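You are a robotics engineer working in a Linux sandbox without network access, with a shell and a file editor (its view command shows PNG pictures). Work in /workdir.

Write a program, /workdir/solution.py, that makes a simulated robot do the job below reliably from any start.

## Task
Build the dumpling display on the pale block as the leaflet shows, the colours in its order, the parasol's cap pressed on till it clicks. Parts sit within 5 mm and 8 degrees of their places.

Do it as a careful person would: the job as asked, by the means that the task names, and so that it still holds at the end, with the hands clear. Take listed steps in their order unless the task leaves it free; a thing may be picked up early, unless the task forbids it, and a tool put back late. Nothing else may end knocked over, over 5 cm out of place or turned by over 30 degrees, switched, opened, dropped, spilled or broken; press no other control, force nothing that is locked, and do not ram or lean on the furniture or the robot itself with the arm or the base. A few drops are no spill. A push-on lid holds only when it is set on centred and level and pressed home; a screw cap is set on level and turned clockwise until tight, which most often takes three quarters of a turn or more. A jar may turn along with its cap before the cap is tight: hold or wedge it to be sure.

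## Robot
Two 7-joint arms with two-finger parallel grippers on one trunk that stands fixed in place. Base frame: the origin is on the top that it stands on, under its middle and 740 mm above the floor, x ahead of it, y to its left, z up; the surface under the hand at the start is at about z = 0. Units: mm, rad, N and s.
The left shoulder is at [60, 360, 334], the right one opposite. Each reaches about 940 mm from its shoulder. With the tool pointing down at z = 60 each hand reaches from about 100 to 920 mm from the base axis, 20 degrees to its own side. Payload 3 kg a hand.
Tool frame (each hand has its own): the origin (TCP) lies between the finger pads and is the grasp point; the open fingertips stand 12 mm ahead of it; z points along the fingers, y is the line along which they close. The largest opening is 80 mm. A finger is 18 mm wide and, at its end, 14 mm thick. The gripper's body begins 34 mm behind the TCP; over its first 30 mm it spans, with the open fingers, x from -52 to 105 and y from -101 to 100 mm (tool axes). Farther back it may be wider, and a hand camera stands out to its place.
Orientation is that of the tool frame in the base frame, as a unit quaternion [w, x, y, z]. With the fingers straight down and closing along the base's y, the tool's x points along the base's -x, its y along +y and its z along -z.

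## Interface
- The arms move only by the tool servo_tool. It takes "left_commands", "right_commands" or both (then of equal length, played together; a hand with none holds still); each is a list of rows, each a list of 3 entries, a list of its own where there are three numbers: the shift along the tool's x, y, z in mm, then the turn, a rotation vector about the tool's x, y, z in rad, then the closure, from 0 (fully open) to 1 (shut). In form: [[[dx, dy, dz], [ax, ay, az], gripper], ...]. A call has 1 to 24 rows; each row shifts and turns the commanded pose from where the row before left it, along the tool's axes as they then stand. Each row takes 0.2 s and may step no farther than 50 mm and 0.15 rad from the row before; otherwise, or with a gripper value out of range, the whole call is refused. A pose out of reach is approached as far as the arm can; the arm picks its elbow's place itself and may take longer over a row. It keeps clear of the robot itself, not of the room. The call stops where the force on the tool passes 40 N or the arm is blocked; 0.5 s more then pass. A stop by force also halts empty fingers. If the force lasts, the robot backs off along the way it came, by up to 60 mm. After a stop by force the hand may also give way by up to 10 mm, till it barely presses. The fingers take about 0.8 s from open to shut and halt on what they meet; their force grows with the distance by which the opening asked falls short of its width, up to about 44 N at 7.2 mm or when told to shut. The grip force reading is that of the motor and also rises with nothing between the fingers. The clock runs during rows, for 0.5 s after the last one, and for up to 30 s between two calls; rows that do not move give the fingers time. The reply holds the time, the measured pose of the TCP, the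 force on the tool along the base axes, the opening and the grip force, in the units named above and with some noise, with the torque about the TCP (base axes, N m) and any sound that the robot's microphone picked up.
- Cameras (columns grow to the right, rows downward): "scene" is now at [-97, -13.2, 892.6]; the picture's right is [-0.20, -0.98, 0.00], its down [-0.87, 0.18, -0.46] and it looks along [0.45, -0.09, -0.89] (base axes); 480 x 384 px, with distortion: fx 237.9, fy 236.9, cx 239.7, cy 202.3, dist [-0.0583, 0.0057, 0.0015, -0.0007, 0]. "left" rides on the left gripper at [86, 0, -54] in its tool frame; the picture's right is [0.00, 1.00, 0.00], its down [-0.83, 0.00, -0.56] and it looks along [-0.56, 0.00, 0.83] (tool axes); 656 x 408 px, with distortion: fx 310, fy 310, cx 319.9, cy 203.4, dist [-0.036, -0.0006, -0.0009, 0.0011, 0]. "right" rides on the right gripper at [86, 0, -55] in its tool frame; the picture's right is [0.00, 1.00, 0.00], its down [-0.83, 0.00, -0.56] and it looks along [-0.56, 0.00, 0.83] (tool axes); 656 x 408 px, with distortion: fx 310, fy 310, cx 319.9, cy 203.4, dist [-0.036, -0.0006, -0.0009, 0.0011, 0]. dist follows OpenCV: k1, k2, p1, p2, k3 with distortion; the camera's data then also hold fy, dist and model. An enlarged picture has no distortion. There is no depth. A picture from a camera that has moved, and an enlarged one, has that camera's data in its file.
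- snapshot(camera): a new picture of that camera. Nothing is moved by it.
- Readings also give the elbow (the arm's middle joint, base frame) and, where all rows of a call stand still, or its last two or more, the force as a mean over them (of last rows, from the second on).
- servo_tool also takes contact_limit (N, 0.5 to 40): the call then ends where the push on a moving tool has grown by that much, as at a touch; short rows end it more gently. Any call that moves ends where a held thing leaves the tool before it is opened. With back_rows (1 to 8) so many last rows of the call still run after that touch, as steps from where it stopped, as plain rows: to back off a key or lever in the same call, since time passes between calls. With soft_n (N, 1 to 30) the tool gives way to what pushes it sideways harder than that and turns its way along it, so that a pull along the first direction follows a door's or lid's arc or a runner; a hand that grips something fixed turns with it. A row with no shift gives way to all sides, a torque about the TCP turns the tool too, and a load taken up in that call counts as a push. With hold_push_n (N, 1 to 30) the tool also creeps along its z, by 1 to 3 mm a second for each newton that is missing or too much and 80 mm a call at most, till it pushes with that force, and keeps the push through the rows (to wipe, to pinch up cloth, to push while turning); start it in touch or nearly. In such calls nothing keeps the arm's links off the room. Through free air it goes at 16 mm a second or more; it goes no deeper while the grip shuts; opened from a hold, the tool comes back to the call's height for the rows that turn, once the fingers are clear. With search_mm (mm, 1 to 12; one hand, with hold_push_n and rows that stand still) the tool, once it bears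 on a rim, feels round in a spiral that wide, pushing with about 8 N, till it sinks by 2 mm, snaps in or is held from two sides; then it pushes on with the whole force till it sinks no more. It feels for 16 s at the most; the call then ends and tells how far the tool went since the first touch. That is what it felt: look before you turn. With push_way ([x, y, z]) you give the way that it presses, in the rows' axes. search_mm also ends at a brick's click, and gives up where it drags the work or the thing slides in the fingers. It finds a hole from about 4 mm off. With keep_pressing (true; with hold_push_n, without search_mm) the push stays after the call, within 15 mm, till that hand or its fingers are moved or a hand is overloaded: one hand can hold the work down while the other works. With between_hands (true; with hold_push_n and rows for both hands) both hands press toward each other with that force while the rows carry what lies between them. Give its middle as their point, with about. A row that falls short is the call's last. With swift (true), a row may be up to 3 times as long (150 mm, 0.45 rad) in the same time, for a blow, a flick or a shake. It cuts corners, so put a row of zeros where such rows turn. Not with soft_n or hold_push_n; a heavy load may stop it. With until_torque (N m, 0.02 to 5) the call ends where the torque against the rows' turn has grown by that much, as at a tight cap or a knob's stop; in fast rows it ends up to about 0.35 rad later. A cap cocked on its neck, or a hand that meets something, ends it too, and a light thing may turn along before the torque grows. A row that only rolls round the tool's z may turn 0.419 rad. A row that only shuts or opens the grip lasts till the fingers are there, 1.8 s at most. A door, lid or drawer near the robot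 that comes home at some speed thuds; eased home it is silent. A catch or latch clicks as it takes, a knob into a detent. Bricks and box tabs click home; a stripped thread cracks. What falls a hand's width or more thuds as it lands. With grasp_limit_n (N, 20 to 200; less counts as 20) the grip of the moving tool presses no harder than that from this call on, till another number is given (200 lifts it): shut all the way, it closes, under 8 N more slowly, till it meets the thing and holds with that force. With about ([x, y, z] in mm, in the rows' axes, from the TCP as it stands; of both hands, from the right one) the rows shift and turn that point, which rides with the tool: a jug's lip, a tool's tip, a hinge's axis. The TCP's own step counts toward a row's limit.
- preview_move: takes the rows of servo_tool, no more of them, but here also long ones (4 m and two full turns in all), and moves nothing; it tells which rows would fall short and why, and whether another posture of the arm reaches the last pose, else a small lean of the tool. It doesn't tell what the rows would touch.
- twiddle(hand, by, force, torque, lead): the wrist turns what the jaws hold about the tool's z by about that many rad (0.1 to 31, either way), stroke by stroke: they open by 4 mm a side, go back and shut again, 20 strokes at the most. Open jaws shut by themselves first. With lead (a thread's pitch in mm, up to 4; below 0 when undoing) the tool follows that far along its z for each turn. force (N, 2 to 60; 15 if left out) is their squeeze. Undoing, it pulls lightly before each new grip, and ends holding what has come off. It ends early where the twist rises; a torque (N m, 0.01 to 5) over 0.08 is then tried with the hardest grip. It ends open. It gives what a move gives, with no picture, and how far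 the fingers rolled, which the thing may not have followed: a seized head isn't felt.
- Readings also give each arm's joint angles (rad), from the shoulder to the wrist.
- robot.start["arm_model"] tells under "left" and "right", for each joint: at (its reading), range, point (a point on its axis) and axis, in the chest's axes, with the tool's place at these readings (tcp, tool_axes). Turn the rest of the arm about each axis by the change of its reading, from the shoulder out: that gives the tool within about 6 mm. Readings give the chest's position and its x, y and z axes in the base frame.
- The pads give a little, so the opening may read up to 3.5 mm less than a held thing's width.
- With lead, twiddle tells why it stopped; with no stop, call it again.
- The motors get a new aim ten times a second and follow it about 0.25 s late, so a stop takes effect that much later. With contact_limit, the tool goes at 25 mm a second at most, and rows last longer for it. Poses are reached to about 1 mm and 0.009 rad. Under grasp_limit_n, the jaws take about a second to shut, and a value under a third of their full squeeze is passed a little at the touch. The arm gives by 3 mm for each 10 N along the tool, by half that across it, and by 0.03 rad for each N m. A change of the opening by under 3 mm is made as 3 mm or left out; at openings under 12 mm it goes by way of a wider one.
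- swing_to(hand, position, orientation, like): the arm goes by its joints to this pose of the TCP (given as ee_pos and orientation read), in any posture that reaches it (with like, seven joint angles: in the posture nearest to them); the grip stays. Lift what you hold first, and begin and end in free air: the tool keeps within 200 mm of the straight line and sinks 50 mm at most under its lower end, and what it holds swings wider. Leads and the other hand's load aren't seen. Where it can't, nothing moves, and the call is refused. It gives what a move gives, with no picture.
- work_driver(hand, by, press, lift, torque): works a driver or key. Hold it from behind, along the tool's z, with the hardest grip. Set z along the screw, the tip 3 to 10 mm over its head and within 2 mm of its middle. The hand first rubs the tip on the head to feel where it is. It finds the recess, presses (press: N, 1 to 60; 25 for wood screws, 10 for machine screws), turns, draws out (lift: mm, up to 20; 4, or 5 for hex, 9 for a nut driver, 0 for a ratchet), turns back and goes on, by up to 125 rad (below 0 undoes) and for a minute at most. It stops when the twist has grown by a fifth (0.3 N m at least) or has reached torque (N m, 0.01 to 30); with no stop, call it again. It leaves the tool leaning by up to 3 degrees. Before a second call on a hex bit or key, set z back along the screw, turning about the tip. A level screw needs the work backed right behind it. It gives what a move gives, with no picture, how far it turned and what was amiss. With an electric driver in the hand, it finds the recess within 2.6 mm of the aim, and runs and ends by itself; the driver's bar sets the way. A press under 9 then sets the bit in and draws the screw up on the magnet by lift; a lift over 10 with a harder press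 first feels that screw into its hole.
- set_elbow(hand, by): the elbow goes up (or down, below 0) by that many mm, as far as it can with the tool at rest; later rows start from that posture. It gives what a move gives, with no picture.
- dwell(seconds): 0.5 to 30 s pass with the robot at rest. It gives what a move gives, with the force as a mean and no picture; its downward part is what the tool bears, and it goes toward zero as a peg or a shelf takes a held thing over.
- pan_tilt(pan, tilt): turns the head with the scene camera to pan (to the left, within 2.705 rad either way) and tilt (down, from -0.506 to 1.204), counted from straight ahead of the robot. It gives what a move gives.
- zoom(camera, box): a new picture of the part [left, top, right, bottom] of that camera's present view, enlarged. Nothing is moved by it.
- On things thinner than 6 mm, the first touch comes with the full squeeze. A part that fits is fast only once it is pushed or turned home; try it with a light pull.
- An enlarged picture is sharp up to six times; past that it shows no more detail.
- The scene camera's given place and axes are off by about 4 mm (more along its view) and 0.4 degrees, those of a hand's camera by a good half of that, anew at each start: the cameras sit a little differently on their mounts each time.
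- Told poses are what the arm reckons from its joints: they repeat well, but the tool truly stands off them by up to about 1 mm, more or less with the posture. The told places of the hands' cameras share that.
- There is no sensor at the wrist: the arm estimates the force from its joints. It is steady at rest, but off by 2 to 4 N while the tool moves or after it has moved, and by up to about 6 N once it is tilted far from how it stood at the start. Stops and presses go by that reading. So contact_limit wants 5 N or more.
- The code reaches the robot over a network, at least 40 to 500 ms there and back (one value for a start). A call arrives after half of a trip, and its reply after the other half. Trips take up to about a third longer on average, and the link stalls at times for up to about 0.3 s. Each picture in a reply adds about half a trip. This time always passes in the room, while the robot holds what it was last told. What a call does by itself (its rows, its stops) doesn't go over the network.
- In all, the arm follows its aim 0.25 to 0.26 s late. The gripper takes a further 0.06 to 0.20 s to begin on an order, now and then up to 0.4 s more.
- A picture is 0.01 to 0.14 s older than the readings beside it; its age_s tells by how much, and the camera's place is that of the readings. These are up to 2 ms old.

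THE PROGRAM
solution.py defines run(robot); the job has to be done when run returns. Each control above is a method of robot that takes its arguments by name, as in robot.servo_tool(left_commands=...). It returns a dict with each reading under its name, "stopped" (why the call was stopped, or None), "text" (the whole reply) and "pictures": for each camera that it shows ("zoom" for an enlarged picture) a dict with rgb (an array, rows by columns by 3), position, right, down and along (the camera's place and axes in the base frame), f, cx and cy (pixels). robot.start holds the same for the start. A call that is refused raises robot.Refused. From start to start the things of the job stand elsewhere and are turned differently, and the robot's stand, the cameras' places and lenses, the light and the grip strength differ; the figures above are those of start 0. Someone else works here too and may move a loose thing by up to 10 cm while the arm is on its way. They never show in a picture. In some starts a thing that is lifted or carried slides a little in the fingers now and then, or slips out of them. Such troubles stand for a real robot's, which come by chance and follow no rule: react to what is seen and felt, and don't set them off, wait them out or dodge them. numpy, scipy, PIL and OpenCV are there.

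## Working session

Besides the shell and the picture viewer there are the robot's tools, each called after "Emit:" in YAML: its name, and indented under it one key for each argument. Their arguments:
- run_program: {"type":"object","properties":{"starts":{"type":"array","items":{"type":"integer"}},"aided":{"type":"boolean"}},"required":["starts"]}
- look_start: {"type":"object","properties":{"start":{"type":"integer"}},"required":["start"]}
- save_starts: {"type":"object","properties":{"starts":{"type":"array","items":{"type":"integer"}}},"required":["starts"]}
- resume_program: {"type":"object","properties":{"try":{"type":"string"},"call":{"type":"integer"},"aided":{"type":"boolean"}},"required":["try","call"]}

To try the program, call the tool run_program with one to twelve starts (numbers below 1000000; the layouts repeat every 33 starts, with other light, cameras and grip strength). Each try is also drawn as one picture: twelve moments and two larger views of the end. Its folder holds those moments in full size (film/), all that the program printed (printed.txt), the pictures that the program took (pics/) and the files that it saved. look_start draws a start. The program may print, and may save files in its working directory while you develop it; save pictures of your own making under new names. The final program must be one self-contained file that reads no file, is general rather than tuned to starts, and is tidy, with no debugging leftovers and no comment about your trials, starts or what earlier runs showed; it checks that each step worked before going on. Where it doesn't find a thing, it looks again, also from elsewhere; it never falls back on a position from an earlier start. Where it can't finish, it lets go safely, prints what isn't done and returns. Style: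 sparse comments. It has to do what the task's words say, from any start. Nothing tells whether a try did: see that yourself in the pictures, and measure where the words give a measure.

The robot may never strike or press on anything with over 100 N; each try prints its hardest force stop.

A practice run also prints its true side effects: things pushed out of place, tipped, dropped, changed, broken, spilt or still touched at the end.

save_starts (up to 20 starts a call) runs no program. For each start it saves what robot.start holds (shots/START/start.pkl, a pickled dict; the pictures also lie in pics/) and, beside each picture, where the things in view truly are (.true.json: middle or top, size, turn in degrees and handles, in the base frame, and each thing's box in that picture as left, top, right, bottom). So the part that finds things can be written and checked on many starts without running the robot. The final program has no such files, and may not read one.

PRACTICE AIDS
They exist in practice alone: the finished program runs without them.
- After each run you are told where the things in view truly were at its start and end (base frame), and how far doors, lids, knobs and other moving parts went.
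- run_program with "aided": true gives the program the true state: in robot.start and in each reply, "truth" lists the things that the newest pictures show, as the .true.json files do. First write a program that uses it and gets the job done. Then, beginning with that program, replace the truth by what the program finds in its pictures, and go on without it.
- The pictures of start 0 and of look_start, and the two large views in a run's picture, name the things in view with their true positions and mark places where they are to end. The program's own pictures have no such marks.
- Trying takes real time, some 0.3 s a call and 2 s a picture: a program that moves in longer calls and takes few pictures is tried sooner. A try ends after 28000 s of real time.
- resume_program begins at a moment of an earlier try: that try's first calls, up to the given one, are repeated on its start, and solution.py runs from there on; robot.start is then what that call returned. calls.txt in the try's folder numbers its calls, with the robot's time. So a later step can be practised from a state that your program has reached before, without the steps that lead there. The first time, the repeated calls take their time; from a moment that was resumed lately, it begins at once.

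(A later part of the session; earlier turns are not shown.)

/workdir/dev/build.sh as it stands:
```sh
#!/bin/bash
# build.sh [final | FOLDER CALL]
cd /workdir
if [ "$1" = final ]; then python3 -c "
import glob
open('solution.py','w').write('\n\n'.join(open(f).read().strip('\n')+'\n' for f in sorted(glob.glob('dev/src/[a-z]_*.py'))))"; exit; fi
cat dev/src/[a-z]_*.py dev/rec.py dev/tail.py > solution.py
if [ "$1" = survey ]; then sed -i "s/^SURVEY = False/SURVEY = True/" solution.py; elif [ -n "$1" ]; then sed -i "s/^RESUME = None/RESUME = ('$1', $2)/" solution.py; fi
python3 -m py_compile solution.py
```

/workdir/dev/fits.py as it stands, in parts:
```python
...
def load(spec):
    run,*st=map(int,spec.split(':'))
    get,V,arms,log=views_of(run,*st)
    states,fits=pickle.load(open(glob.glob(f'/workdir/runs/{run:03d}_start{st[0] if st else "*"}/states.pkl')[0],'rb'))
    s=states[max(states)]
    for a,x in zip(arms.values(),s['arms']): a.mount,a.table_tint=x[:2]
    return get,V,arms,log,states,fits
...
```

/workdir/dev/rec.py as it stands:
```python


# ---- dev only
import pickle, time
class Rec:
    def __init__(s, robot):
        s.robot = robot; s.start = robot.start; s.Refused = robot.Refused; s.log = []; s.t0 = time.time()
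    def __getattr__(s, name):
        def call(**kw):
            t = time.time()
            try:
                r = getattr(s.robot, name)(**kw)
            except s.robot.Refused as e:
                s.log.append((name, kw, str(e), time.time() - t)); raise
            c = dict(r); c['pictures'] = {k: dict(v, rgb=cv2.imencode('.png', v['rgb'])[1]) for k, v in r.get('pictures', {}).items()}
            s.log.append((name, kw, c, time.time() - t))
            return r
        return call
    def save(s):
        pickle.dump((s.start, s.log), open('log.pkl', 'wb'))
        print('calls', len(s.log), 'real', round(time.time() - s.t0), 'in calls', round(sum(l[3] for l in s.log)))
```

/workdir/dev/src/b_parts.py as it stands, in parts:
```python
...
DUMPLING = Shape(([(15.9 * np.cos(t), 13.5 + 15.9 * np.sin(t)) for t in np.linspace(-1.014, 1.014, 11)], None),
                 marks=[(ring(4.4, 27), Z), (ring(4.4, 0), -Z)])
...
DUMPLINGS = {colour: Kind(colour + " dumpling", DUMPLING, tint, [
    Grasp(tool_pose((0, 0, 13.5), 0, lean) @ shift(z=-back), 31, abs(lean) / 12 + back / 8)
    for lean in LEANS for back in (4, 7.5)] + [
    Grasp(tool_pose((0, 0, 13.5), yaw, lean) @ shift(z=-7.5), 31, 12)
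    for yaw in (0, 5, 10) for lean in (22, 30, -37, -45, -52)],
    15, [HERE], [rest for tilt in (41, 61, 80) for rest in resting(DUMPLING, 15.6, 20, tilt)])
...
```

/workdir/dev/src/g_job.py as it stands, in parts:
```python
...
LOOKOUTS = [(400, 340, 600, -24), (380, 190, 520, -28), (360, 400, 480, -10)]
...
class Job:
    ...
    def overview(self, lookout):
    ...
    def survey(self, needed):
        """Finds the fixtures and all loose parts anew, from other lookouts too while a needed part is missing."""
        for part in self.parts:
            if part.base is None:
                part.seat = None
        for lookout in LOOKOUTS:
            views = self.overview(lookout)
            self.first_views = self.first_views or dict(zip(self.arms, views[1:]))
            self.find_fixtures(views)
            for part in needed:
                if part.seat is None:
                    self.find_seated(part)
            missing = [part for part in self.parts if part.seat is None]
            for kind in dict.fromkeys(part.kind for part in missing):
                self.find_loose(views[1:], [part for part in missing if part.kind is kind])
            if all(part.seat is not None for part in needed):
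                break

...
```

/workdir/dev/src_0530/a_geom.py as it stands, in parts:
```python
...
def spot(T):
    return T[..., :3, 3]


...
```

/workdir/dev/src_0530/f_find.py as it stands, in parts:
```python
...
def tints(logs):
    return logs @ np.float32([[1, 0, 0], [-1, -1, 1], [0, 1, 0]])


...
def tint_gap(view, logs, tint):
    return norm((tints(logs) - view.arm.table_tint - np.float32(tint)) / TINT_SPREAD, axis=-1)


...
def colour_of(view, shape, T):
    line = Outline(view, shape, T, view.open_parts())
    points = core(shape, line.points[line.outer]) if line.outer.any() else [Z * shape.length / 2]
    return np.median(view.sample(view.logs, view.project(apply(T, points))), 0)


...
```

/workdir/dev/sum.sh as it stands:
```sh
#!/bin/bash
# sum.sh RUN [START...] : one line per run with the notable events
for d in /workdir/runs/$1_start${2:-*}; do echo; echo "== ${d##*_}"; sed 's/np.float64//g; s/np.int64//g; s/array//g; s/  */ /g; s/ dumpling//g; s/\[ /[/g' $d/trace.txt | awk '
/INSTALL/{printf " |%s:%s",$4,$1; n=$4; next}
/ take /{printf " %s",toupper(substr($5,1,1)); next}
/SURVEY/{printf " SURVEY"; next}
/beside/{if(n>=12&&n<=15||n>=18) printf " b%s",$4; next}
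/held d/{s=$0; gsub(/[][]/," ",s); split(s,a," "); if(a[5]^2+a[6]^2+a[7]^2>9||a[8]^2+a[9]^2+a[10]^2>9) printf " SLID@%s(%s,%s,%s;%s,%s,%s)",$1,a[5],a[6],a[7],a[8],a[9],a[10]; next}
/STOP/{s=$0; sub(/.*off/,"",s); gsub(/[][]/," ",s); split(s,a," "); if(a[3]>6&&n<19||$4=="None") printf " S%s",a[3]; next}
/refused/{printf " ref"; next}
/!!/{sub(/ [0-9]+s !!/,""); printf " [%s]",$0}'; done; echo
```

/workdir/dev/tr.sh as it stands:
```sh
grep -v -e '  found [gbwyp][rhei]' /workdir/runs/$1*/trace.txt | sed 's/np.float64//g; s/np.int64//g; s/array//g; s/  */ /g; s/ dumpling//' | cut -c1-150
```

```bash
cd /workdir; python3 - <<'E'
from dev.ed import *
rep(G,'''        for lookout in LOOKOUTS:
            views = self.overview(lookout)
            self.first_views''','''        dead_ends = sum(arm is None for part in needed for arm, _ in part.failed)
        for lookout in np.roll(LOOKOUTS, -dead_ends, 0):
            views = self.overview(lookout)
            self.first_views''')
E
dev/build.sh
```

```text
(no output)
```

Emit:
run_program:
  starts: [34,36,37,39,41,47,50,88]

```text
start 34: the program ran to its end; ended at 741 s after 443 calls; force stops 0; side effects: none; picture: runs/045_start34/film.png
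truly, at the start (base frame, mm): bamboo stick middle [373.0, -260.0, 85.0], turned -89.0 degrees; bamboo stick middle [374.0, -305.0, 85.0], turned -89.0 degrees; green dumpling middle [365.0, 336.0, 18.0], turned -92.0 degrees; white dumpling middle [491.0, 393.0, 18.0], turned -92.0 degrees; pink dumpling middle [308.0, 462.0, 18.0], turned -92.0 degrees; brown dumpling middle [427.0, 333.0, 18.0], turned -92.0 degrees; yellow dumpling middle [370.0, 460.0, 18.0], turned -92.0 degrees; green dumpling middle [432.0, 457.0, 18.0], turned -92.0 degrees; green dumpling middle [305.0, 400.0, 18.0], turned -92.0 degrees; white dumpling middle [429.0, 395.0, 18.0], turned -92.0 degrees; pink dumpling middle [489.0, 331.0, 18.0], turned -92.0 degrees; brown dumpling middle [303.0, 338.0, 18.0], turned -92.0 degrees; yellow dumpling middle [494.0, 455.0, 18.0], turned -92.0 degrees; green dumpling middle [367.0, 398.0, 18.0], turned -92.0 degrees; blue sign middle [437.0, -189.0, 63.0], turned -89.0 degrees; parasol pole middle [438.0, -281.0, 102.0], turned -89.0 degrees
truly, at the end (base frame, mm): bamboo stick middle [357.0, 143.0, 85.0], turned -90.0 degrees; bamboo stick middle [360.0, 88.0, 85.0], turned -90.0 degrees; bamboo stick middle [361.0, 33.0, 85.0], turned 90.0 degrees; bamboo stick middle [361.0, -22.0, 85.0], turned -90.0 degrees; green dumpling middle [359.0, 88.0, 135.0], turned -122.0 degrees; white dumpling middle [356.0, 143.0, 108.0], turned -122.0 degrees; pink dumpling middle [356.0, 143.0, 135.0], turned 163.0 degrees; brown dumpling middle [360.0, 88.0, 81.0], turned 162.0 degrees; yellow dumpling middle [361.0, -23.0, 108.0], turned 165.0 degrees; green dumpling middle [357.0, 143.0, 81.0], turned -167.0 degrees; green dumpling middle [361.0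, 33.0, 81.0], turned 88.0 degrees; white dumpling middle [361.0, 32.0, 108.0], turned 178.0 degrees; pink dumpling middle [363.0, 32.0, 135.0], turned -168.0 degrees; brown dumpling middle [361.0, -22.0, 81.0], turned -79.0 degrees; yellow dumpling middle [360.0, 88.0, 108.0], turned -138.0 degrees; green dumpling middle [363.0, -22.0, 135.0], turned -152.0 degrees
heard 438 snap
calls 443 real 1380 in calls 1206
robot time 740

start 36: the program ran to its end; ended at 947 s after 521 calls; force stops 0; side effects: dd ball30 on the floor; picture: runs/045_start36/film.png
truly, at the start (base frame, mm): bamboo stick middle [372.0, -378.0, 85.0], turned -81.0 degrees; bamboo stick middle [379.0, -422.0, 85.0], turned -81.0 degrees; bamboo stick middle [386.0, -467.0, 85.0], turned -81.0 degrees; bamboo stick middle [393.0, -511.0, 85.0], turned -81.0 degrees; green dumpling middle [281.0, 209.0, 18.0], turned -102.0 degrees; white dumpling middle [415.0, 245.0, 18.0], turned -102.0 degrees; pink dumpling middle [245.0, 343.0, 18.0], turned -102.0 degrees; brown dumpling middle [341.0, 197.0, 18.0], turned -102.0 degrees; yellow dumpling middle [305.0, 331.0, 18.0], turned -102.0 degrees; green dumpling middle [366.0, 318.0, 18.0], turned -102.0 degrees; green dumpling middle [232.0, 282.0, 18.0], turned -102.0 degrees; white dumpling middle [354.0, 257.0, 18.0], turned -102.0 degrees; pink dumpling middle [402.0, 184.0, 18.0], turned -102.0 degrees; brown dumpling middle [220.0, 221.0, 18.0], turned -102.0 degrees; yellow dumpling middle [427.0, 306.0, 18.0], turned -102.0 degrees; green dumpling middle [293.0, 270.0, 18.0], turned -102.0 degrees
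truly, at the end (base frame, mm): bamboo stick middle [360.0, -7.0, 85.0], turned -90.0 degrees; bamboo stick middle [359.0, -62.0, 85.0], turned 90.0 degrees; bamboo stick middle [363.0, -117.0, 85.0], turned -90.0 degrees; bamboo stick middle [362.0, -172.0, 85.0], turned 90.0 degrees; green dumpling middle [358.0, -62.0, 135.0], turned -102.0 degrees; white dumpling middle [364.0, -117.0, 108.0], turned 167.0 degrees; pink dumpling middle [362.0, -171.0, 81.0], turned -6.0 degrees; brown dumpling middle [359.0, -61.0, 81.0], turned -117.0 degrees; yellow dumpling middle [359.0, -62.0, 108.0], turned -117.0 degrees; green dumpling middle [360.0, -7.0, 81.0], turned 153.0 degrees; green dumpling middle [363.0, -117.0, 81.0], turned -134.0 degrees; white dumpling middle [360.0, -7.0, 108.0], turned -146.0 degrees; pink dumpling middle [359.0, -7.0, 135.0], turned 168.0 degrees; yellow dumpling middle [363.0, -172.0, 108.0], turned 124.0 degrees; green dumpling middle [293.0, 270.0, 18.0], turned -102.0 degrees; blue sign middle [439.0, -388.0, 63.0], turned -81.0 degrees
brown dumpling: the brown dumpling is not seen in its place
brown dumpling: the brown dumpling is not seen in its place
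pink dumpling: there is no way to bring the pink dumpling to its place
pink dumpling: there is no way to bring the pink dumpling to its place
pink dumpling: the pink dumpling is not where it was
pink dumpling: the pink dumpling is not where it was
pink dumpling: the pink dumpling is not where it was
pink dumpling: there is no way to bring the pink dumpling to its place
Stopped: the pink dumpling is not to be found. Not done: pink dumpling, green dumpling, sign, pole, canopy, cap
heard 252 thud
calls 521 real 1761 in calls 1338
robot time 947

start 37: the program ran to its end; ended at 675 s after 424 calls; force stops 0; side effects: none; picture: runs/045_start37/film.png
truly, at the start (base frame, mm): bamboo stick middle [406.0, -268.0, 85.0], turned -89.0 degrees; bamboo stick middle [406.0, -313.0, 85.0], turned -89.0 degrees; bamboo stick middle [407.0, -358.0, 85.0], turned -89.0 degrees; bamboo stick middle [408.0, -403.0, 85.0], turned -89.0 degrees; green dumpling middle [324.0, 276.0, 18.0], turned -67.0 degrees; white dumpling middle [414.0, 381.0, 18.0], turned -67.0 degrees; pink dumpling middle [218.0, 367.0, 18.0], turned -67.0 degrees; brown dumpling middle [381.0, 300.0, 18.0], turned -67.0 degrees; yellow dumpling middle [276.0, 391.0, 18.0], turned -67.0 degrees; green dumpling middle [333.0, 415.0, 18.0], turned -67.0 degrees; green dumpling middle [242.0, 310.0, 18.0], turned -67.0 degrees; white dumpling middle [357.0, 358.0, 18.0], turned -67.0 degrees; pink dumpling middle [438.0, 324.0, 18.0], turned -67.0 degrees; brown dumpling middle [266.0, 253.0, 18.0], turned -67.0 degrees; yellow dumpling middle [390.0, 439.0, 18.0], turned -67.0 degrees; green dumpling middle [300.0, 334.0, 18.0], turned -67.0 degrees
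truly, at the end (base frame, mm): bamboo stick middle [358.0, 93.0, 85.0], turned -90.0 degrees; bamboo stick middle [360.0, 38.0, 85.0], turned -90.0 degrees; bamboo stick middle [362.0, -17.0, 85.0], turned -90.0 degrees; bamboo stick middle [358.0, -72.0, 85.0], turned -90.0 degrees; green dumpling middle [356.0, -72.0, 135.0], turned -68.0 degrees; white dumpling middle [357.0, 93.0, 108.0], turned -155.0 degrees; pink dumpling middle [363.0, -17.0, 135.0], turned -51.0 degrees; brown dumpling middle [359.0, 38.0, 81.0], turned -82.0 degrees; yellow dumpling middle [360.0, 38.0, 108.0], turned -67.0 degrees; green dumpling middle [362.0, -16.0, 81.0], turned -82.0 degrees; green dumpling middle [360.0, 38.0, 135.0], turned -36.0 degrees; white dumpling middle [364.0, -17.0, 108.0], turned -127.0 degrees; pink dumpling middle [356.0, 93.0, 135.0], turned -127.0 degrees; brown dumpling middle [357.0, -71.0, 81.0], turned -95.0 degrees; yellow dumpling middle [356.0, -72.0, 108.0], turned -98.0 degrees; green dumpling middle [358.0, 93.0, 81.0], turned -97.0 degrees
heard 419 snap
calls 424 real 1287 in calls 1091
robot time 675

start 39: the program ran to its end; ended at 798 s after 444 calls; force stops 0; side effects: none; picture: runs/045_start39/film.png
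truly, at the start (base frame, mm): bamboo stick middle [320.0, -332.0, 85.0], turned -59.0 degrees; bamboo stick middle [343.0, -371.0, 85.0], turned -59.0 degrees; bamboo stick middle [366.0, -410.0, 85.0], turned -59.0 degrees; bamboo stick middle [389.0, -448.0, 85.0], turned -59.0 degrees; green dumpling middle [261.0, 249.0, 18.0], turned -103.0 degrees; white dumpling middle [395.0, 282.0, 18.0], turned -103.0 degrees; pink dumpling middle [228.0, 384.0, 18.0], turned -103.0 degrees; brown dumpling middle [321.0, 236.0, 18.0], turned -103.0 degrees; yellow dumpling middle [288.0, 370.0, 18.0], turned -103.0 degrees; green dumpling middle [349.0, 356.0, 18.0], turned -103.0 degrees; green dumpling middle [214.0, 323.0, 18.0], turned -103.0 degrees; white dumpling middle [335.0, 296.0, 18.0], turned -103.0 degrees; pink dumpling middle [381.0, 222.0, 18.0], turned -103.0 degrees; brown dumpling middle [200.0, 263.0, 18.0], turned -103.0 degrees; yellow dumpling middle [409.0, 343.0, 18.0], turned -103.0 degrees; green dumpling middle [274.0, 310.0, 18.0], turned -103.0 degrees
truly, at the end (base frame, mm): bamboo stick middle [358.0, 43.0, 85.0], turned -90.0 degrees; bamboo stick middle [359.0, -12.0, 85.0], turned -90.0 degrees; bamboo stick middle [360.0, -67.0, 85.0], turned -90.0 degrees; bamboo stick middle [360.0, -122.0, 85.0], turned -90.0 degrees; green dumpling middle [357.0, -12.0, 135.0], turned -148.0 degrees; white dumpling middle [358.0, 43.0, 108.0], turned -179.0 degrees; pink dumpling middle [361.0, -67.0, 135.0], turned 48.0 degrees; brown dumpling middle [359.0, -11.0, 81.0], turned -89.0 degrees; yellow dumpling middle [360.0, -122.0, 108.0], turned 151.0 degrees; green dumpling middle [360.0, -67.0, 81.0], turned 150.0 degrees; green dumpling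 middle [359.0, -122.0, 135.0], turned 122.0 degrees; white dumpling middle [360.0, -67.0, 108.0], turned -147.0 degrees; pink dumpling middle [356.0, 43.0, 135.0], turned -148.0 degrees; brown dumpling middle [360.0, -123.0, 81.0], turned -100.0 degrees; yellow dumpling middle [359.0, -12.0, 108.0], turned -118.0 degrees; green dumpling middle [358.0, 43.0, 81.0], turned -129.0 degrees
green dumpling: the green dumpling is not where it was
heard 439 snap
calls 444 real 1438 in calls 1248
robot time 797

start 41: the program ran to its end; ended at 788 s after 459 calls; force stops 0; side effects: none; picture: runs/045_start41/film.png
truly, at the start (base frame, mm): green dumpling middle [296.0, 164.0, 18.0], turned -79.0 degrees; white dumpling middle [405.0, 249.0, 18.0], turned -79.0 degrees; pink dumpling middle [210.0, 273.0, 18.0], turned -79.0 degrees; brown dumpling middle [356.0, 176.0, 18.0], turned -79.0 degrees; yellow dumpling middle [271.0, 286.0, 18.0], turned -79.0 degrees; green dumpling middle [332.0, 298.0, 18.0], turned -79.0 degrees; green dumpling middle [222.0, 212.0, 18.0], turned -79.0 degrees; white dumpling middle [344.0, 237.0, 18.0], turned -79.0 degrees; pink dumpling middle [417.0, 189.0, 18.0], turned -79.0 degrees; brown dumpling middle [235.0, 152.0, 18.0], turned -79.0 degrees; yellow dumpling middle [392.0, 310.0, 18.0], turned -79.0 degrees; green dumpling middle [283.0, 225.0, 18.0], turned -79.0 degrees; blue sign middle [471.0, -386.0, 63.0], turned -93.0 degrees; parasol pole middle [465.0, -477.0, 102.0], turned -93.0 degrees; display leaflet middle [597.0, -92.0, 133.0], turned -85.0 degrees; stick holder middle [436.0, -429.0, 16.0], turned -93.0 degrees
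truly, at the end (base frame, mm): bamboo stick middle [360.0, -7.0, 85.0], turned -90.0 degrees; bamboo stick middle [362.0, -117.0, 85.0], turned -90.0 degrees; bamboo stick middle [360.0, -172.0, 85.0], turned -90.0 degrees; green dumpling middle [359.0, -171.0, 135.0], turned -109.0 degrees; white dumpling middle [360.0, -7.0, 108.0], turned -152.0 degrees; pink dumpling middle [364.0, -118.0, 135.0], turned -48.0 degrees; brown dumpling middle [361.0, -172.0, 81.0], turned -77.0 degrees; yellow dumpling middle [360.0, -62.0, 108.0], turned -108.0 degrees; green dumpling middle [363.0, -117.0, 81.0], turned -95.0 degrees; green dumpling middle [360.0, -62.0, 135.0], turned -153.0 degrees; white dumpling middle [364.0, -117.0, 108.0], turned -109.0 degrees; pink dumpling middle [361.0, -7.0, 135.0], turned -168.0 degrees; brown dumpling middle [360.0, -62.0, 81.0], turned -94.0 degrees; yellow dumpling middle [360.0, -172.0, 108.0], turned -108.0 degrees; green dumpling middle [360.0, -7.0, 81.0], turned -109.0 degrees; blue sign middle [360.0, 50.0, 63.0], turned -91.0 degrees
heard 454 snap
calls 459 real 1431 in calls 1249
robot time 788

start 47: the program ran to its end; ended at 706 s after 426 calls; force stops 0; side effects: none; picture: runs/045_start47/film.png
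truly, at the start (base frame, mm): bamboo stick middle [334.0, -322.0, 85.0], turned -94.0 degrees; bamboo stick middle [331.0, -367.0, 85.0], turned -94.0 degrees; bamboo stick middle [328.0, -412.0, 85.0], turned -94.0 degrees; bamboo stick middle [325.0, -457.0, 85.0], turned -94.0 degrees; green dumpling middle [323.0, 157.0, 18.0], turned -85.0 degrees; white dumpling middle [442.0, 230.0, 18.0], turned -85.0 degrees; pink dumpling middle [251.0, 275.0, 18.0], turned -85.0 degrees; brown dumpling middle [385.0, 163.0, 18.0], turned -85.0 degrees; yellow dumpling middle [313.0, 281.0, 18.0], turned -85.0 degrees; green dumpling middle [374.0, 286.0, 18.0], turned -85.0 degrees; green dumpling middle [256.0, 214.0, 18.0], turned -85.0 degrees; white dumpling middle [380.0, 224.0, 18.0], turned -85.0 degrees; pink dumpling middle [447.0, 168.0, 18.0], turned -85.0 degrees; brown dumpling middle [262.0, 152.0, 18.0], turned -85.0 degrees; yellow dumpling middle [436.0, 291.0, 18.0], turned -85.0 degrees; green dumpling middle [318.0, 219.0, 18.0], turned -85.0 degrees
truly, at the end (base frame, mm): bamboo stick middle [357.0, -7.0, 85.0], turned -90.0 degrees; bamboo stick middle [362.0, -117.0, 85.0], turned -90.0 degrees; bamboo stick middle [360.0, -172.0, 85.0], turned -90.0 degrees; green dumpling middle [361.0, -117.0, 81.0], turned -85.0 degrees; white dumpling middle [356.0, -7.0, 108.0], turned 170.0 degrees; pink dumpling middle [363.0, -116.0, 135.0], turned -130.0 degrees; brown dumpling middle [360.0, -172.0, 81.0], turned -131.0 degrees; yellow dumpling middle [360.0, -172.0, 108.0], turned -39.0 degrees; green dumpling middle [357.0, -62.0, 135.0], turned -100.0 degrees; green dumpling middle [357.0, -7.0, 81.0], turned -86.0 degrees; white dumpling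 middle [361.0, -117.0, 108.0], turned -100.0 degrees; pink dumpling middle [356.0, -8.0, 135.0], turned -115.0 degrees; brown dumpling middle [359.0, -62.0, 81.0], turned -99.0 degrees; yellow dumpling middle [358.0, -62.0, 108.0], turned -116.0 degrees; green dumpling middle [360.0, -173.0, 135.0], turned -115.0 degrees; blue sign middle [360.0, 50.0, 63.0], turned -90.0 degrees
heard 421 snap
calls 426 real 1305 in calls 1132
robot time 706

start 50: the program ran to its end; ended at 839 s after 504 calls; force stops 0; side effects: none; picture: runs/045_start50/film.png
truly, at the start (base frame, mm): bamboo stick middle [255.0, -203.0, 85.0], turned -88.0 degrees; bamboo stick middle [257.0, -248.0, 85.0], turned -88.0 degrees; bamboo stick middle [259.0, -293.0, 85.0], turned -88.0 degrees; bamboo stick middle [261.0, -338.0, 85.0], turned -88.0 degrees; green dumpling middle [306.0, 330.0, 18.0], turned -88.0 degrees; white dumpling middle [428.0, 397.0, 18.0], turned -88.0 degrees; brown dumpling middle [368.0, 332.0, 18.0], turned -88.0 degrees; yellow dumpling middle [301.0, 454.0, 18.0], turned -88.0 degrees; green dumpling middle [363.0, 456.0, 18.0], turned -88.0 degrees; green dumpling middle [242.0, 389.0, 18.0], turned -88.0 degrees; white dumpling middle [366.0, 394.0, 18.0], turned -88.0 degrees; pink dumpling middle [430.0, 335.0, 18.0], turned -88.0 degrees; brown dumpling middle [244.0, 327.0, 18.0], turned -88.0 degrees; yellow dumpling middle [425.0, 459.0, 18.0], turned -88.0 degrees; green dumpling middle [304.0, 392.0, 18.0], turned -88.0 degrees; blue sign middle [321.0, -220.0, 63.0], turned -88.0 degrees
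truly, at the end (base frame, mm): bamboo stick middle [312.0, 143.0, 85.0], turned -90.0 degrees; bamboo stick middle [312.0, 88.0, 85.0], turned -90.0 degrees; bamboo stick middle [308.0, 33.0, 85.0], turned -90.0 degrees; bamboo stick middle [311.0, -22.0, 85.0], turned -90.0 degrees; green dumpling middle [312.0, -22.0, 135.0], turned -88.0 degrees; white dumpling middle [313.0, 143.0, 108.0], turned 151.0 degrees; pink dumpling middle [306.0, 32.0, 135.0], turned 48.0 degrees; brown dumpling middle [311.0, -22.0, 81.0], turned -89.0 degrees; yellow dumpling middle [311.0, -22.0, 108.0], turned 167.0 degrees; green dumpling middle [312.0, 143.0, 81.0], turned -145.0 degrees; green dumpling middle [313.0, 88.0, 135.0], turned -27.0 degrees; white dumpling middle [306.0, 33.0, 108.0], turned -147.0 degrees; pink dumpling middle [313.0, 143.0, 135.0], turned 137.0 degrees; brown dumpling middle [312.0, 88.0, 81.0], turned -102.0 degrees; yellow dumpling middle [313.0, 87.0, 108.0], turned -133.0 degrees; green dumpling middle [307.0, 33.0, 81.0], turned -132.0 degrees
heard 499 snap
calls 504 real 1573 in calls 1392
robot time 838

start 88: the program ran to its end; ended at 670 s after 414 calls; force stops 0; side effects: none; picture: runs/045_start88/film.png
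truly, at the start (base frame, mm): bamboo stick middle [410.0, -187.0, 85.0], turned -93.0 degrees; bamboo stick middle [408.0, -232.0, 85.0], turned -93.0 degrees; bamboo stick middle [406.0, -277.0, 85.0], turned -93.0 degrees; bamboo stick middle [403.0, -322.0, 85.0], turned -93.0 degrees; green dumpling middle [254.0, 351.0, 18.0], turned -108.0 degrees; white dumpling middle [391.0, 371.0, 18.0], turned -108.0 degrees; brown dumpling middle [312.0, 332.0, 18.0], turned -108.0 degrees; yellow dumpling middle [292.0, 469.0, 18.0], turned -108.0 degrees; green dumpling middle [351.0, 450.0, 18.0], turned -108.0 degrees; white dumpling middle [332.0, 391.0, 18.0], turned -108.0 degrees; pink dumpling middle [371.0, 313.0, 18.0], turned -108.0 degrees; yellow dumpling middle [410.0, 430.0, 18.0], turned -108.0 degrees; green dumpling middle [273.0, 410.0, 18.0], turned -108.0 degrees; blue sign middle [474.0, -211.0, 63.0], turned -93.0 degrees; parasol pole middle [470.0, -303.0, 102.0], turned -93.0 degrees; parasol canopy middle [250.0, -388.0, 19.0], turned -51.0 degrees
truly, at the end (base frame, mm): bamboo stick middle [360.0, 143.0, 85.0], turned -90.0 degrees; bamboo stick middle [363.0, 88.0, 85.0], turned -90.0 degrees; bamboo stick middle [360.0, 33.0, 85.0], turned -90.0 degrees; bamboo stick middle [361.0, -22.0, 85.0], turned -90.0 degrees; green dumpling middle [363.0, -23.0, 135.0], turned 162.0 degrees; white dumpling middle [361.0, 143.0, 108.0], turned -167.0 degrees; pink dumpling middle [359.0, 143.0, 135.0], turned -138.0 degrees; brown dumpling middle [363.0, 88.0, 81.0], turned -122.0 degrees; yellow dumpling middle [361.0, -22.0, 108.0], turned 162.0 degrees; green dumpling middle [361.0, 143.0, 81.0], turned 162.0 degrees; green dumpling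 middle [364.0, 88.0, 135.0], turned -152.0 degrees; white dumpling middle [360.0, 33.0, 108.0], turned -166.0 degrees; pink dumpling middle [361.0, 33.0, 135.0], turned -168.0 degrees; brown dumpling middle [361.0, -22.0, 81.0], turned -107.0 degrees; yellow dumpling middle [364.0, 88.0, 108.0], turned 134.0 degrees; green dumpling middle [360.0, 33.0, 81.0], turned -124.0 degrees
heard 409 snap
calls 414 real 1256 in calls 1109
robot time 669
```

```bash
cd /workdir; dev/sum.sh 045 | cut -c1-700; dev/tr.sh 045_start36 | sed -n '/INSTALL 7/,/INSTALL 8/p' | cut -c1-130 | head -70
```

```text
== start34
 SURVEY |0:45 R |1:65 R |2:84 R S22.2 |3:113 R S21.8 |4:140 L |5:157 L |6:174 L |7:190 L |8:206 L |9:222 L |10:237 L |11:255 L |12:271 L b3.2 |13:289 L b0.6 |14:307 L b2.7 |15:325 L b2.6 |16:343 R |17:362 R |18:382 R b0.1 R b200.0 |19:423 R b0.8
== start36
 SURVEY |0:46 R |1:65 R S22.4 |2:95 R |3:115 R |4:136 L |5:153 L |6:169 R |7:187 L [207 confirm the brown is not seen in its place] SURVEY R [253 confirm the brown is not seen in its place] SURVEY R |8:294 L |9:311 R |10:328 L |11:344 L |12:360 L b0.8 |13:379 R b2.6 |14:398 SURVEY SURVEY SURVEY L [449 grip the pink is not where it was] SURVEY L [468 grip the pink is not where it was] SURVEY L [483 grip the pink is not where it was] SURVEY SURVEY
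== start37
 SURVEY |0:46 R |1:66 R |2:83 R |3:101 R |4:121 R |5:138 L |6:155 L |7:171 L |8:187 L |9:203 R |10:220 L |11:236 L |12:251 L b2.7 |13:269 R b1.3 |14:288 L b3.1 |15:306 L b3.2 |16:324 L |17:343 R |18:364 R b1.0 R b227.8 |19:402 R b1.5
== start39
 SURVEY |0:44 R |1:64 R |2:81 R |3:101 R |4:122 R |5:139 L |6:156 L |7:172 R |8:189 L |9:205 L |10:221 L |11:237 L |12:252 L b1.9 |13:272 R [276 grip the green is not where it was] SURVEY L b2.1 |14:306 L b0.3 |15:324 L b4.5 L b4.0 L b0.9 |16:361 L |17:381 R |18:401 R ref b0.9 |19:424 R b0.8
== start41
 SURVEY |0:53 R |1:71 R |2:89 R |3:109 R |4:129 L |5:146 L |6:162 L |7:181 L |8:197 L |9:214 R |10:232 L |11:248 L |12:264 L b1.2 |13:282 R b0.6 |14:301 L b3.9 L b3.7 L b3.6 L b3.6 |15:346 L b0.2 |16:364 R S14.4 |17:395 R |18:415 R b1.2 |19:435 R b1.1
== start47
 SURVEY R |0:63 R |1:84 R |2:100 R |3:118 R |4:139 R |5:156 L |6:173 L |7:190 L |8:206 L |9:223 L |10:239 L |11:255 L |12:271 L b3.3 |13:288 L b2.9 |14:306 R b2.5 |15:325 L b1.0 |16:344 L |17:362 R |18:382 R SLID@394(-2.7,0.3,-2.2;0.5,-6.3,-0.4) b0.4 |19:405 R b0.2
== start50
 SURVEY R |0:65 R |1:86 L |2:108 L |3:127 L S21.8 S21.5 S21.9 S21.3 |4:186 L |5:203 R |6:221 L |7:237 L |8:253 L |9:269 L |10:285 L |11:301 L |12:316 L b3.9 L b3.8 L b2.5 |13:352 R b2.7 |14:372 L b3.2 |15:390 L b2.5 |16:409 R S14.6 |17:443 R |18:463 R b0.7 |19:483 R b1.0
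== start88
 SURVEY |0:46 R |1:64 R |2:83 R |3:102 R |4:122 L |5:139 R |6:157 L |7:173 R |8:190 L |9:206 L |10:222 L |11:238 L |12:257 L b0.8 |13:274 L b3.2 |14:292 L b1.0 |15:311 L b2.2 |16:330 R |17:352 R |18:371 R b0.8 |19:390 L b0.7
187 294s INSTALL 7 brown
188 298s take brown left [ 3.8 0. 20. -0. -150. -0. ] at [217.7 220.3 4. ]
190 302s fit brown 0.82 d [ 1.8 1.8 -0.5] [0. 0. 0.]
191 305s slide 9 off [ 0.4 -0.2 0.6] F [-0.1, 1.8, 1.7] w 42.9 
192 306s took w 30.2 inhand [ -6.8 0. 19.9 -0. 150. -0. ]
193 309s give brown stick
196 314s held d [-1.5 0.1 0.6] [ 0.1 -0.1 -0.2]
198 316s fit block 0.98 d [-0.4 -0. -0.1] [0. 0. 0.]
198 316s fit stick 0.52 d [-0.5 2.1 0. ] [-4.2 -2.9 -0.2]
200 318s held d [-0.1 -0. 0.1] [ 0.1 -0. -0.1]
202 320s fit block 0.95 d [ 0.1 -0. -0.1] [ 0. 0. -0.]
202 320s fit stick 0.46 d [-0.4 -0. -0. ] [-1.3 -1.2 0.1]
203 321s settled [-0.4 0. -0.2]
204 324s slide 8 off [-0.2 -0.3 1. ] F [0.2, 1.4, 2.2] w 30.2 
207 327s fit block 0.89 d [ 0.6 0.2 -0.1] [ 0. 0. -0.]
207 327s fit stick 0.27 d [ 0.4 0.7 -0. ] [-2.5 -1. -0.1]
207 327s fit brown 0.24 d [-0.9 4.5 -1.1] [-0.2 -0.2 0. ]
207 327s !! confirm the brown is not seen in its place
207 327s SURVEY 1
213 333s fixtures block [359.9 -95. -90. ] leaflet [608.8 -82.7 1.2] tray [ 320.9 261.7 -101.6] rack [ 412.2 -436.9 -81. ] ((745.3
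215 333s fit brown 0.16 d [ 2.9 -0.7 0.4] [ 0.2 -0.2 0. ]
215 333s fit brown 0.51 d [-13.6 1.2 -0.7] [ 0.5 0.4 -0. ]
226 333s found canopy (([228. , -71.3, 0.1]), ([0., 0., 1.]))
227 333s found cap (([ 260. , -206.5, 8. ]), ([-0., -1., 0.]))
227 333s take brown right [ -5.3 0. 18.8 0. 135. 0. ] at [ 339.7 -150.7 32. ]
233 389s fit brown 0.76 d [1.1 0.4 0.2] [0. 0. 0.]
234 393s slide 9 off [ 0.6 0.2 -0.3] F [1.7, 1.6, 2.8] w 42.6 
235 394s took w 29.8 inhand [ 9.8 -0.1 16.3 -0. -134.5 -0.2]
236 396s give brown stick
246 415s held d [0. 0.4 0.4] [-0.2 0.6 -0. ]
248 417s fit block 0.42 d [0. 0. 0.] [0. 0. 0.]
248 417s fit stick 0.64 d [-0.8 -2. 0.1] [2.2 0. 0.1]
249 419s settled [-0.1 0.5 -0.8]
250 421s slide 8 off [ 0.6 -0.3 1. ] F [0.5, -3.1, 1.5] w 29.8 
253 424s fit block 0.42 d [0. 0. 0.] [0. 0. 0.]
253 424s fit stick 0.33 d [ 0.9 -0.2 0. ] [1.4 0.3 0.1]
253 424s fit brown 0.18 d [ 3.7 3.5 -1.1] [-0.4 0.2 -0. ]
253 424s !! confirm the brown is not seen in its place
253 424s SURVEY 1
258 431s fixtures block [359.9 -95. -90. ] leaflet [609.9 -83.5 1.1] tray [ 323.2 261.3 -101.7] rack [ 412.4 -437.7 -81.2] ((745.3
260 431s fit brown 0.16 d [ 0.6 4.9 -0.8] [-0.1 0.2 -0. ]
260 431s fit brown 0.15 d [-6.3 2.8 -0.5] [-0.2 -0.3 0. ]
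272 431s found canopy (([229.3, -71.4, 0. ]), ([0., 0., 1.]))
273 431s found cap (([ 259.8, -206.3, 8. ]), ([-0., -1., 0.]))
273 431s take brown right [ -1.9 0. 20.7 0. 165. 0. ] at [245.1 341.6 3.9]
277 477s fit brown 0.84 d [-2.5 0. -0. ] [0. 0. 0.]
278 481s slide 9 off [ 0.8 0.7 -0.8] F [0.7, -3.1, 2.9] w 42.6 
279 482s took w 29.8 inhand [ 3.2 -0.1 19.8 0.4 -164.9 -0.2]
280 484s give brown stick
283 489s held d [ 0.5 0.4 -0.1] [0.1 0.2 0. ]
285 491s fit block 0.75 d [ 0. -1.1 0. ] [0. 0. 0.]
285 491s fit stick 0.70 d [1.5 0.3 0.1] [ 3.1 4.3 -0.2]
287 493s held d [ 0.1 -0. -0. ] [0.2 0. 0. ]
289 494s fit block 0.87 d [ 0.1 -0.3 0. ] [0. 0. 0.]
289 494s fit stick 0.68 d [0.4 0.8 0. ] [ 0.3 -0.3 0.2]
290 496s settled [-0. -0.8 -0.2]
291 499s slide 8 off [-0. 0.5 -0.2] F [0.9, -3.0, 3.8] w 29.8 
294 502s fit block 0.85 d [ 0.2 -0.2 0. ] [ 0. 0. -0.]
294 502s fit stick 0.83 d [ 1. 0.6 -0.2] [ 0.3 0.8 -0. ]
294 502s fit brown 0.82 d [-0.1 -0.1 -0.5] [ 0.3 -0.2 -0. ]
294 502s beside 2.0 base [0.3 0.8]
294 502s INSTALL 8 white
```

```bash
cd /workdir; python3 - 45:36 198 202 207 248 253 285 < dev/fits.py
```

```text
(no output)
```

View /tmp/o.png

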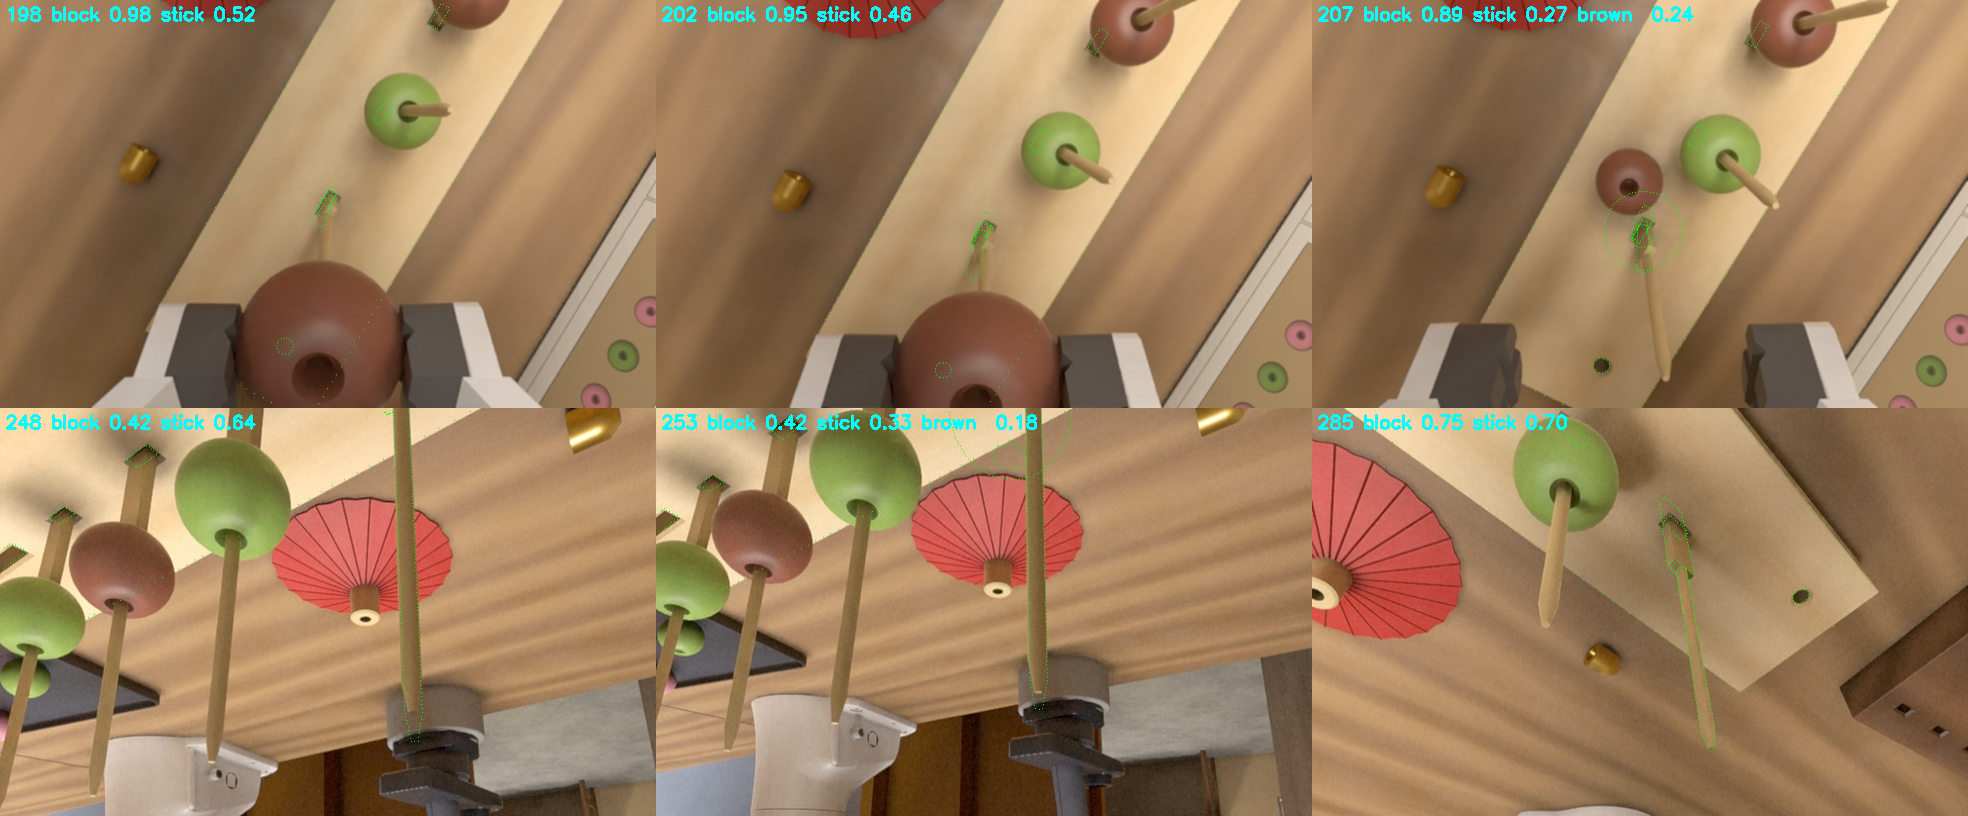

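```bash
cd /workdir; python3 - <<'E'
from dev.st import *
get,V,arms,log,states,fits=load('45:36')
for c,n,T0,T,s in fits:
    if (261<=c<=272 or c==277 or 216<=c<=226 or 28<=c<=46) and 'dumpling' in n and s>.4 and (n[:2] in('br','pi')):
        v=get(c); lg=colour_of(v,DUMPLING,T); t=tints(lg)-v.arm.table_tint
        print(c,n[:5],v.arm.side,round(s,2),spot(T).round(),t.round(2),{k[0]:round(float(tint_gap(v,lg,d.tint)),1) for k,d in DUMPLINGS.items()})
E
python3 - 45:36 262 263 264 265 266 277 < dev/fits.py
```

```text
36 brown left 0.89 [339. 196.   4.] [ 0.34  0.05 -0.58] {'g': 5.3, 'b': 0.7, 'w': 4.5, 'y': 4.4, 'p': 2.6}
37 brown left 0.82 [218. 220.   4.] [ 0.31  0.1  -0.46] {'g': 5.1, 'b': 0.4, 'w': 4.2, 'y': 4.3, 'p': 2.2}
42 pink  right 0.87 [402. 184.   4.] [ 0.3   0.39 -0.12] {'g': 5.4, 'b': 1.4, 'w': 3.6, 'y': 4.9, 'p': 1.1}
43 pink  right 0.9 [245. 343.   4.] [ 0.34  0.41 -0.27] {'g': 5.7, 'b': 1.4, 'w': 4.0, 'y': 5.2, 'p': 1.5}
44 pink  left 0.85 [243. 342.   4.] [0.19 0.44 0.16] {'g': 4.9, 'b': 2.0, 'w': 2.7, 'y': 4.7, 'p': 0.2}
216 brown right 0.89 [ 340. -151.   32.] [ 0.34  0.01 -0.58] {'g': 5.3, 'b': 0.8, 'w': 4.6, 'y': 4.3, 'p': 2.7}
221 pink  right 0.85 [400. 184.   4.] [ 0.31  0.39 -0.19] {'g': 5.4, 'b': 1.3, 'w': 3.7, 'y': 5.0, 'p': 1.3}
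222 pink  right 0.9 [243. 342.   4.] [ 0.31  0.4  -0.23] {'g': 5.5, 'b': 1.3, 'w': 3.8, 'y': 5.0, 'p': 1.4}
223 pink  left 0.82 [245. 338.   4.] [ 0.26  0.44 -0.06] {'g': 5.3, 'b': 1.6, 'w': 3.3, 'y': 4.9, 'p': 0.8}
261 brown right 0.84 [402. 183.   4.] [ 0.29  0.4  -0.06] {'g': 5.3, 'b': 1.5, 'w': 3.5, 'y': 4.9, 'p': 1.0}
262 brown right 0.88 [245. 342.   4.] [ 0.33  0.4  -0.2 ] {'g': 5.6, 'b': 1.4, 'w': 3.8, 'y': 5.1, 'p': 1.4}
267 pink  right 0.85 [402. 183.   4.] [ 0.3   0.42 -0.1 ] {'g': 5.4, 'b': 1.5, 'w': 3.6, 'y': 5.0, 'p': 1.1}
277 brown right 0.84 [243. 342.   4.] [ 0.42  0.34 -0.87] {'g': 6.4, 'b': 1.7, 'w': 5.3, 'y': 5.8, 'p': 3.0}
```

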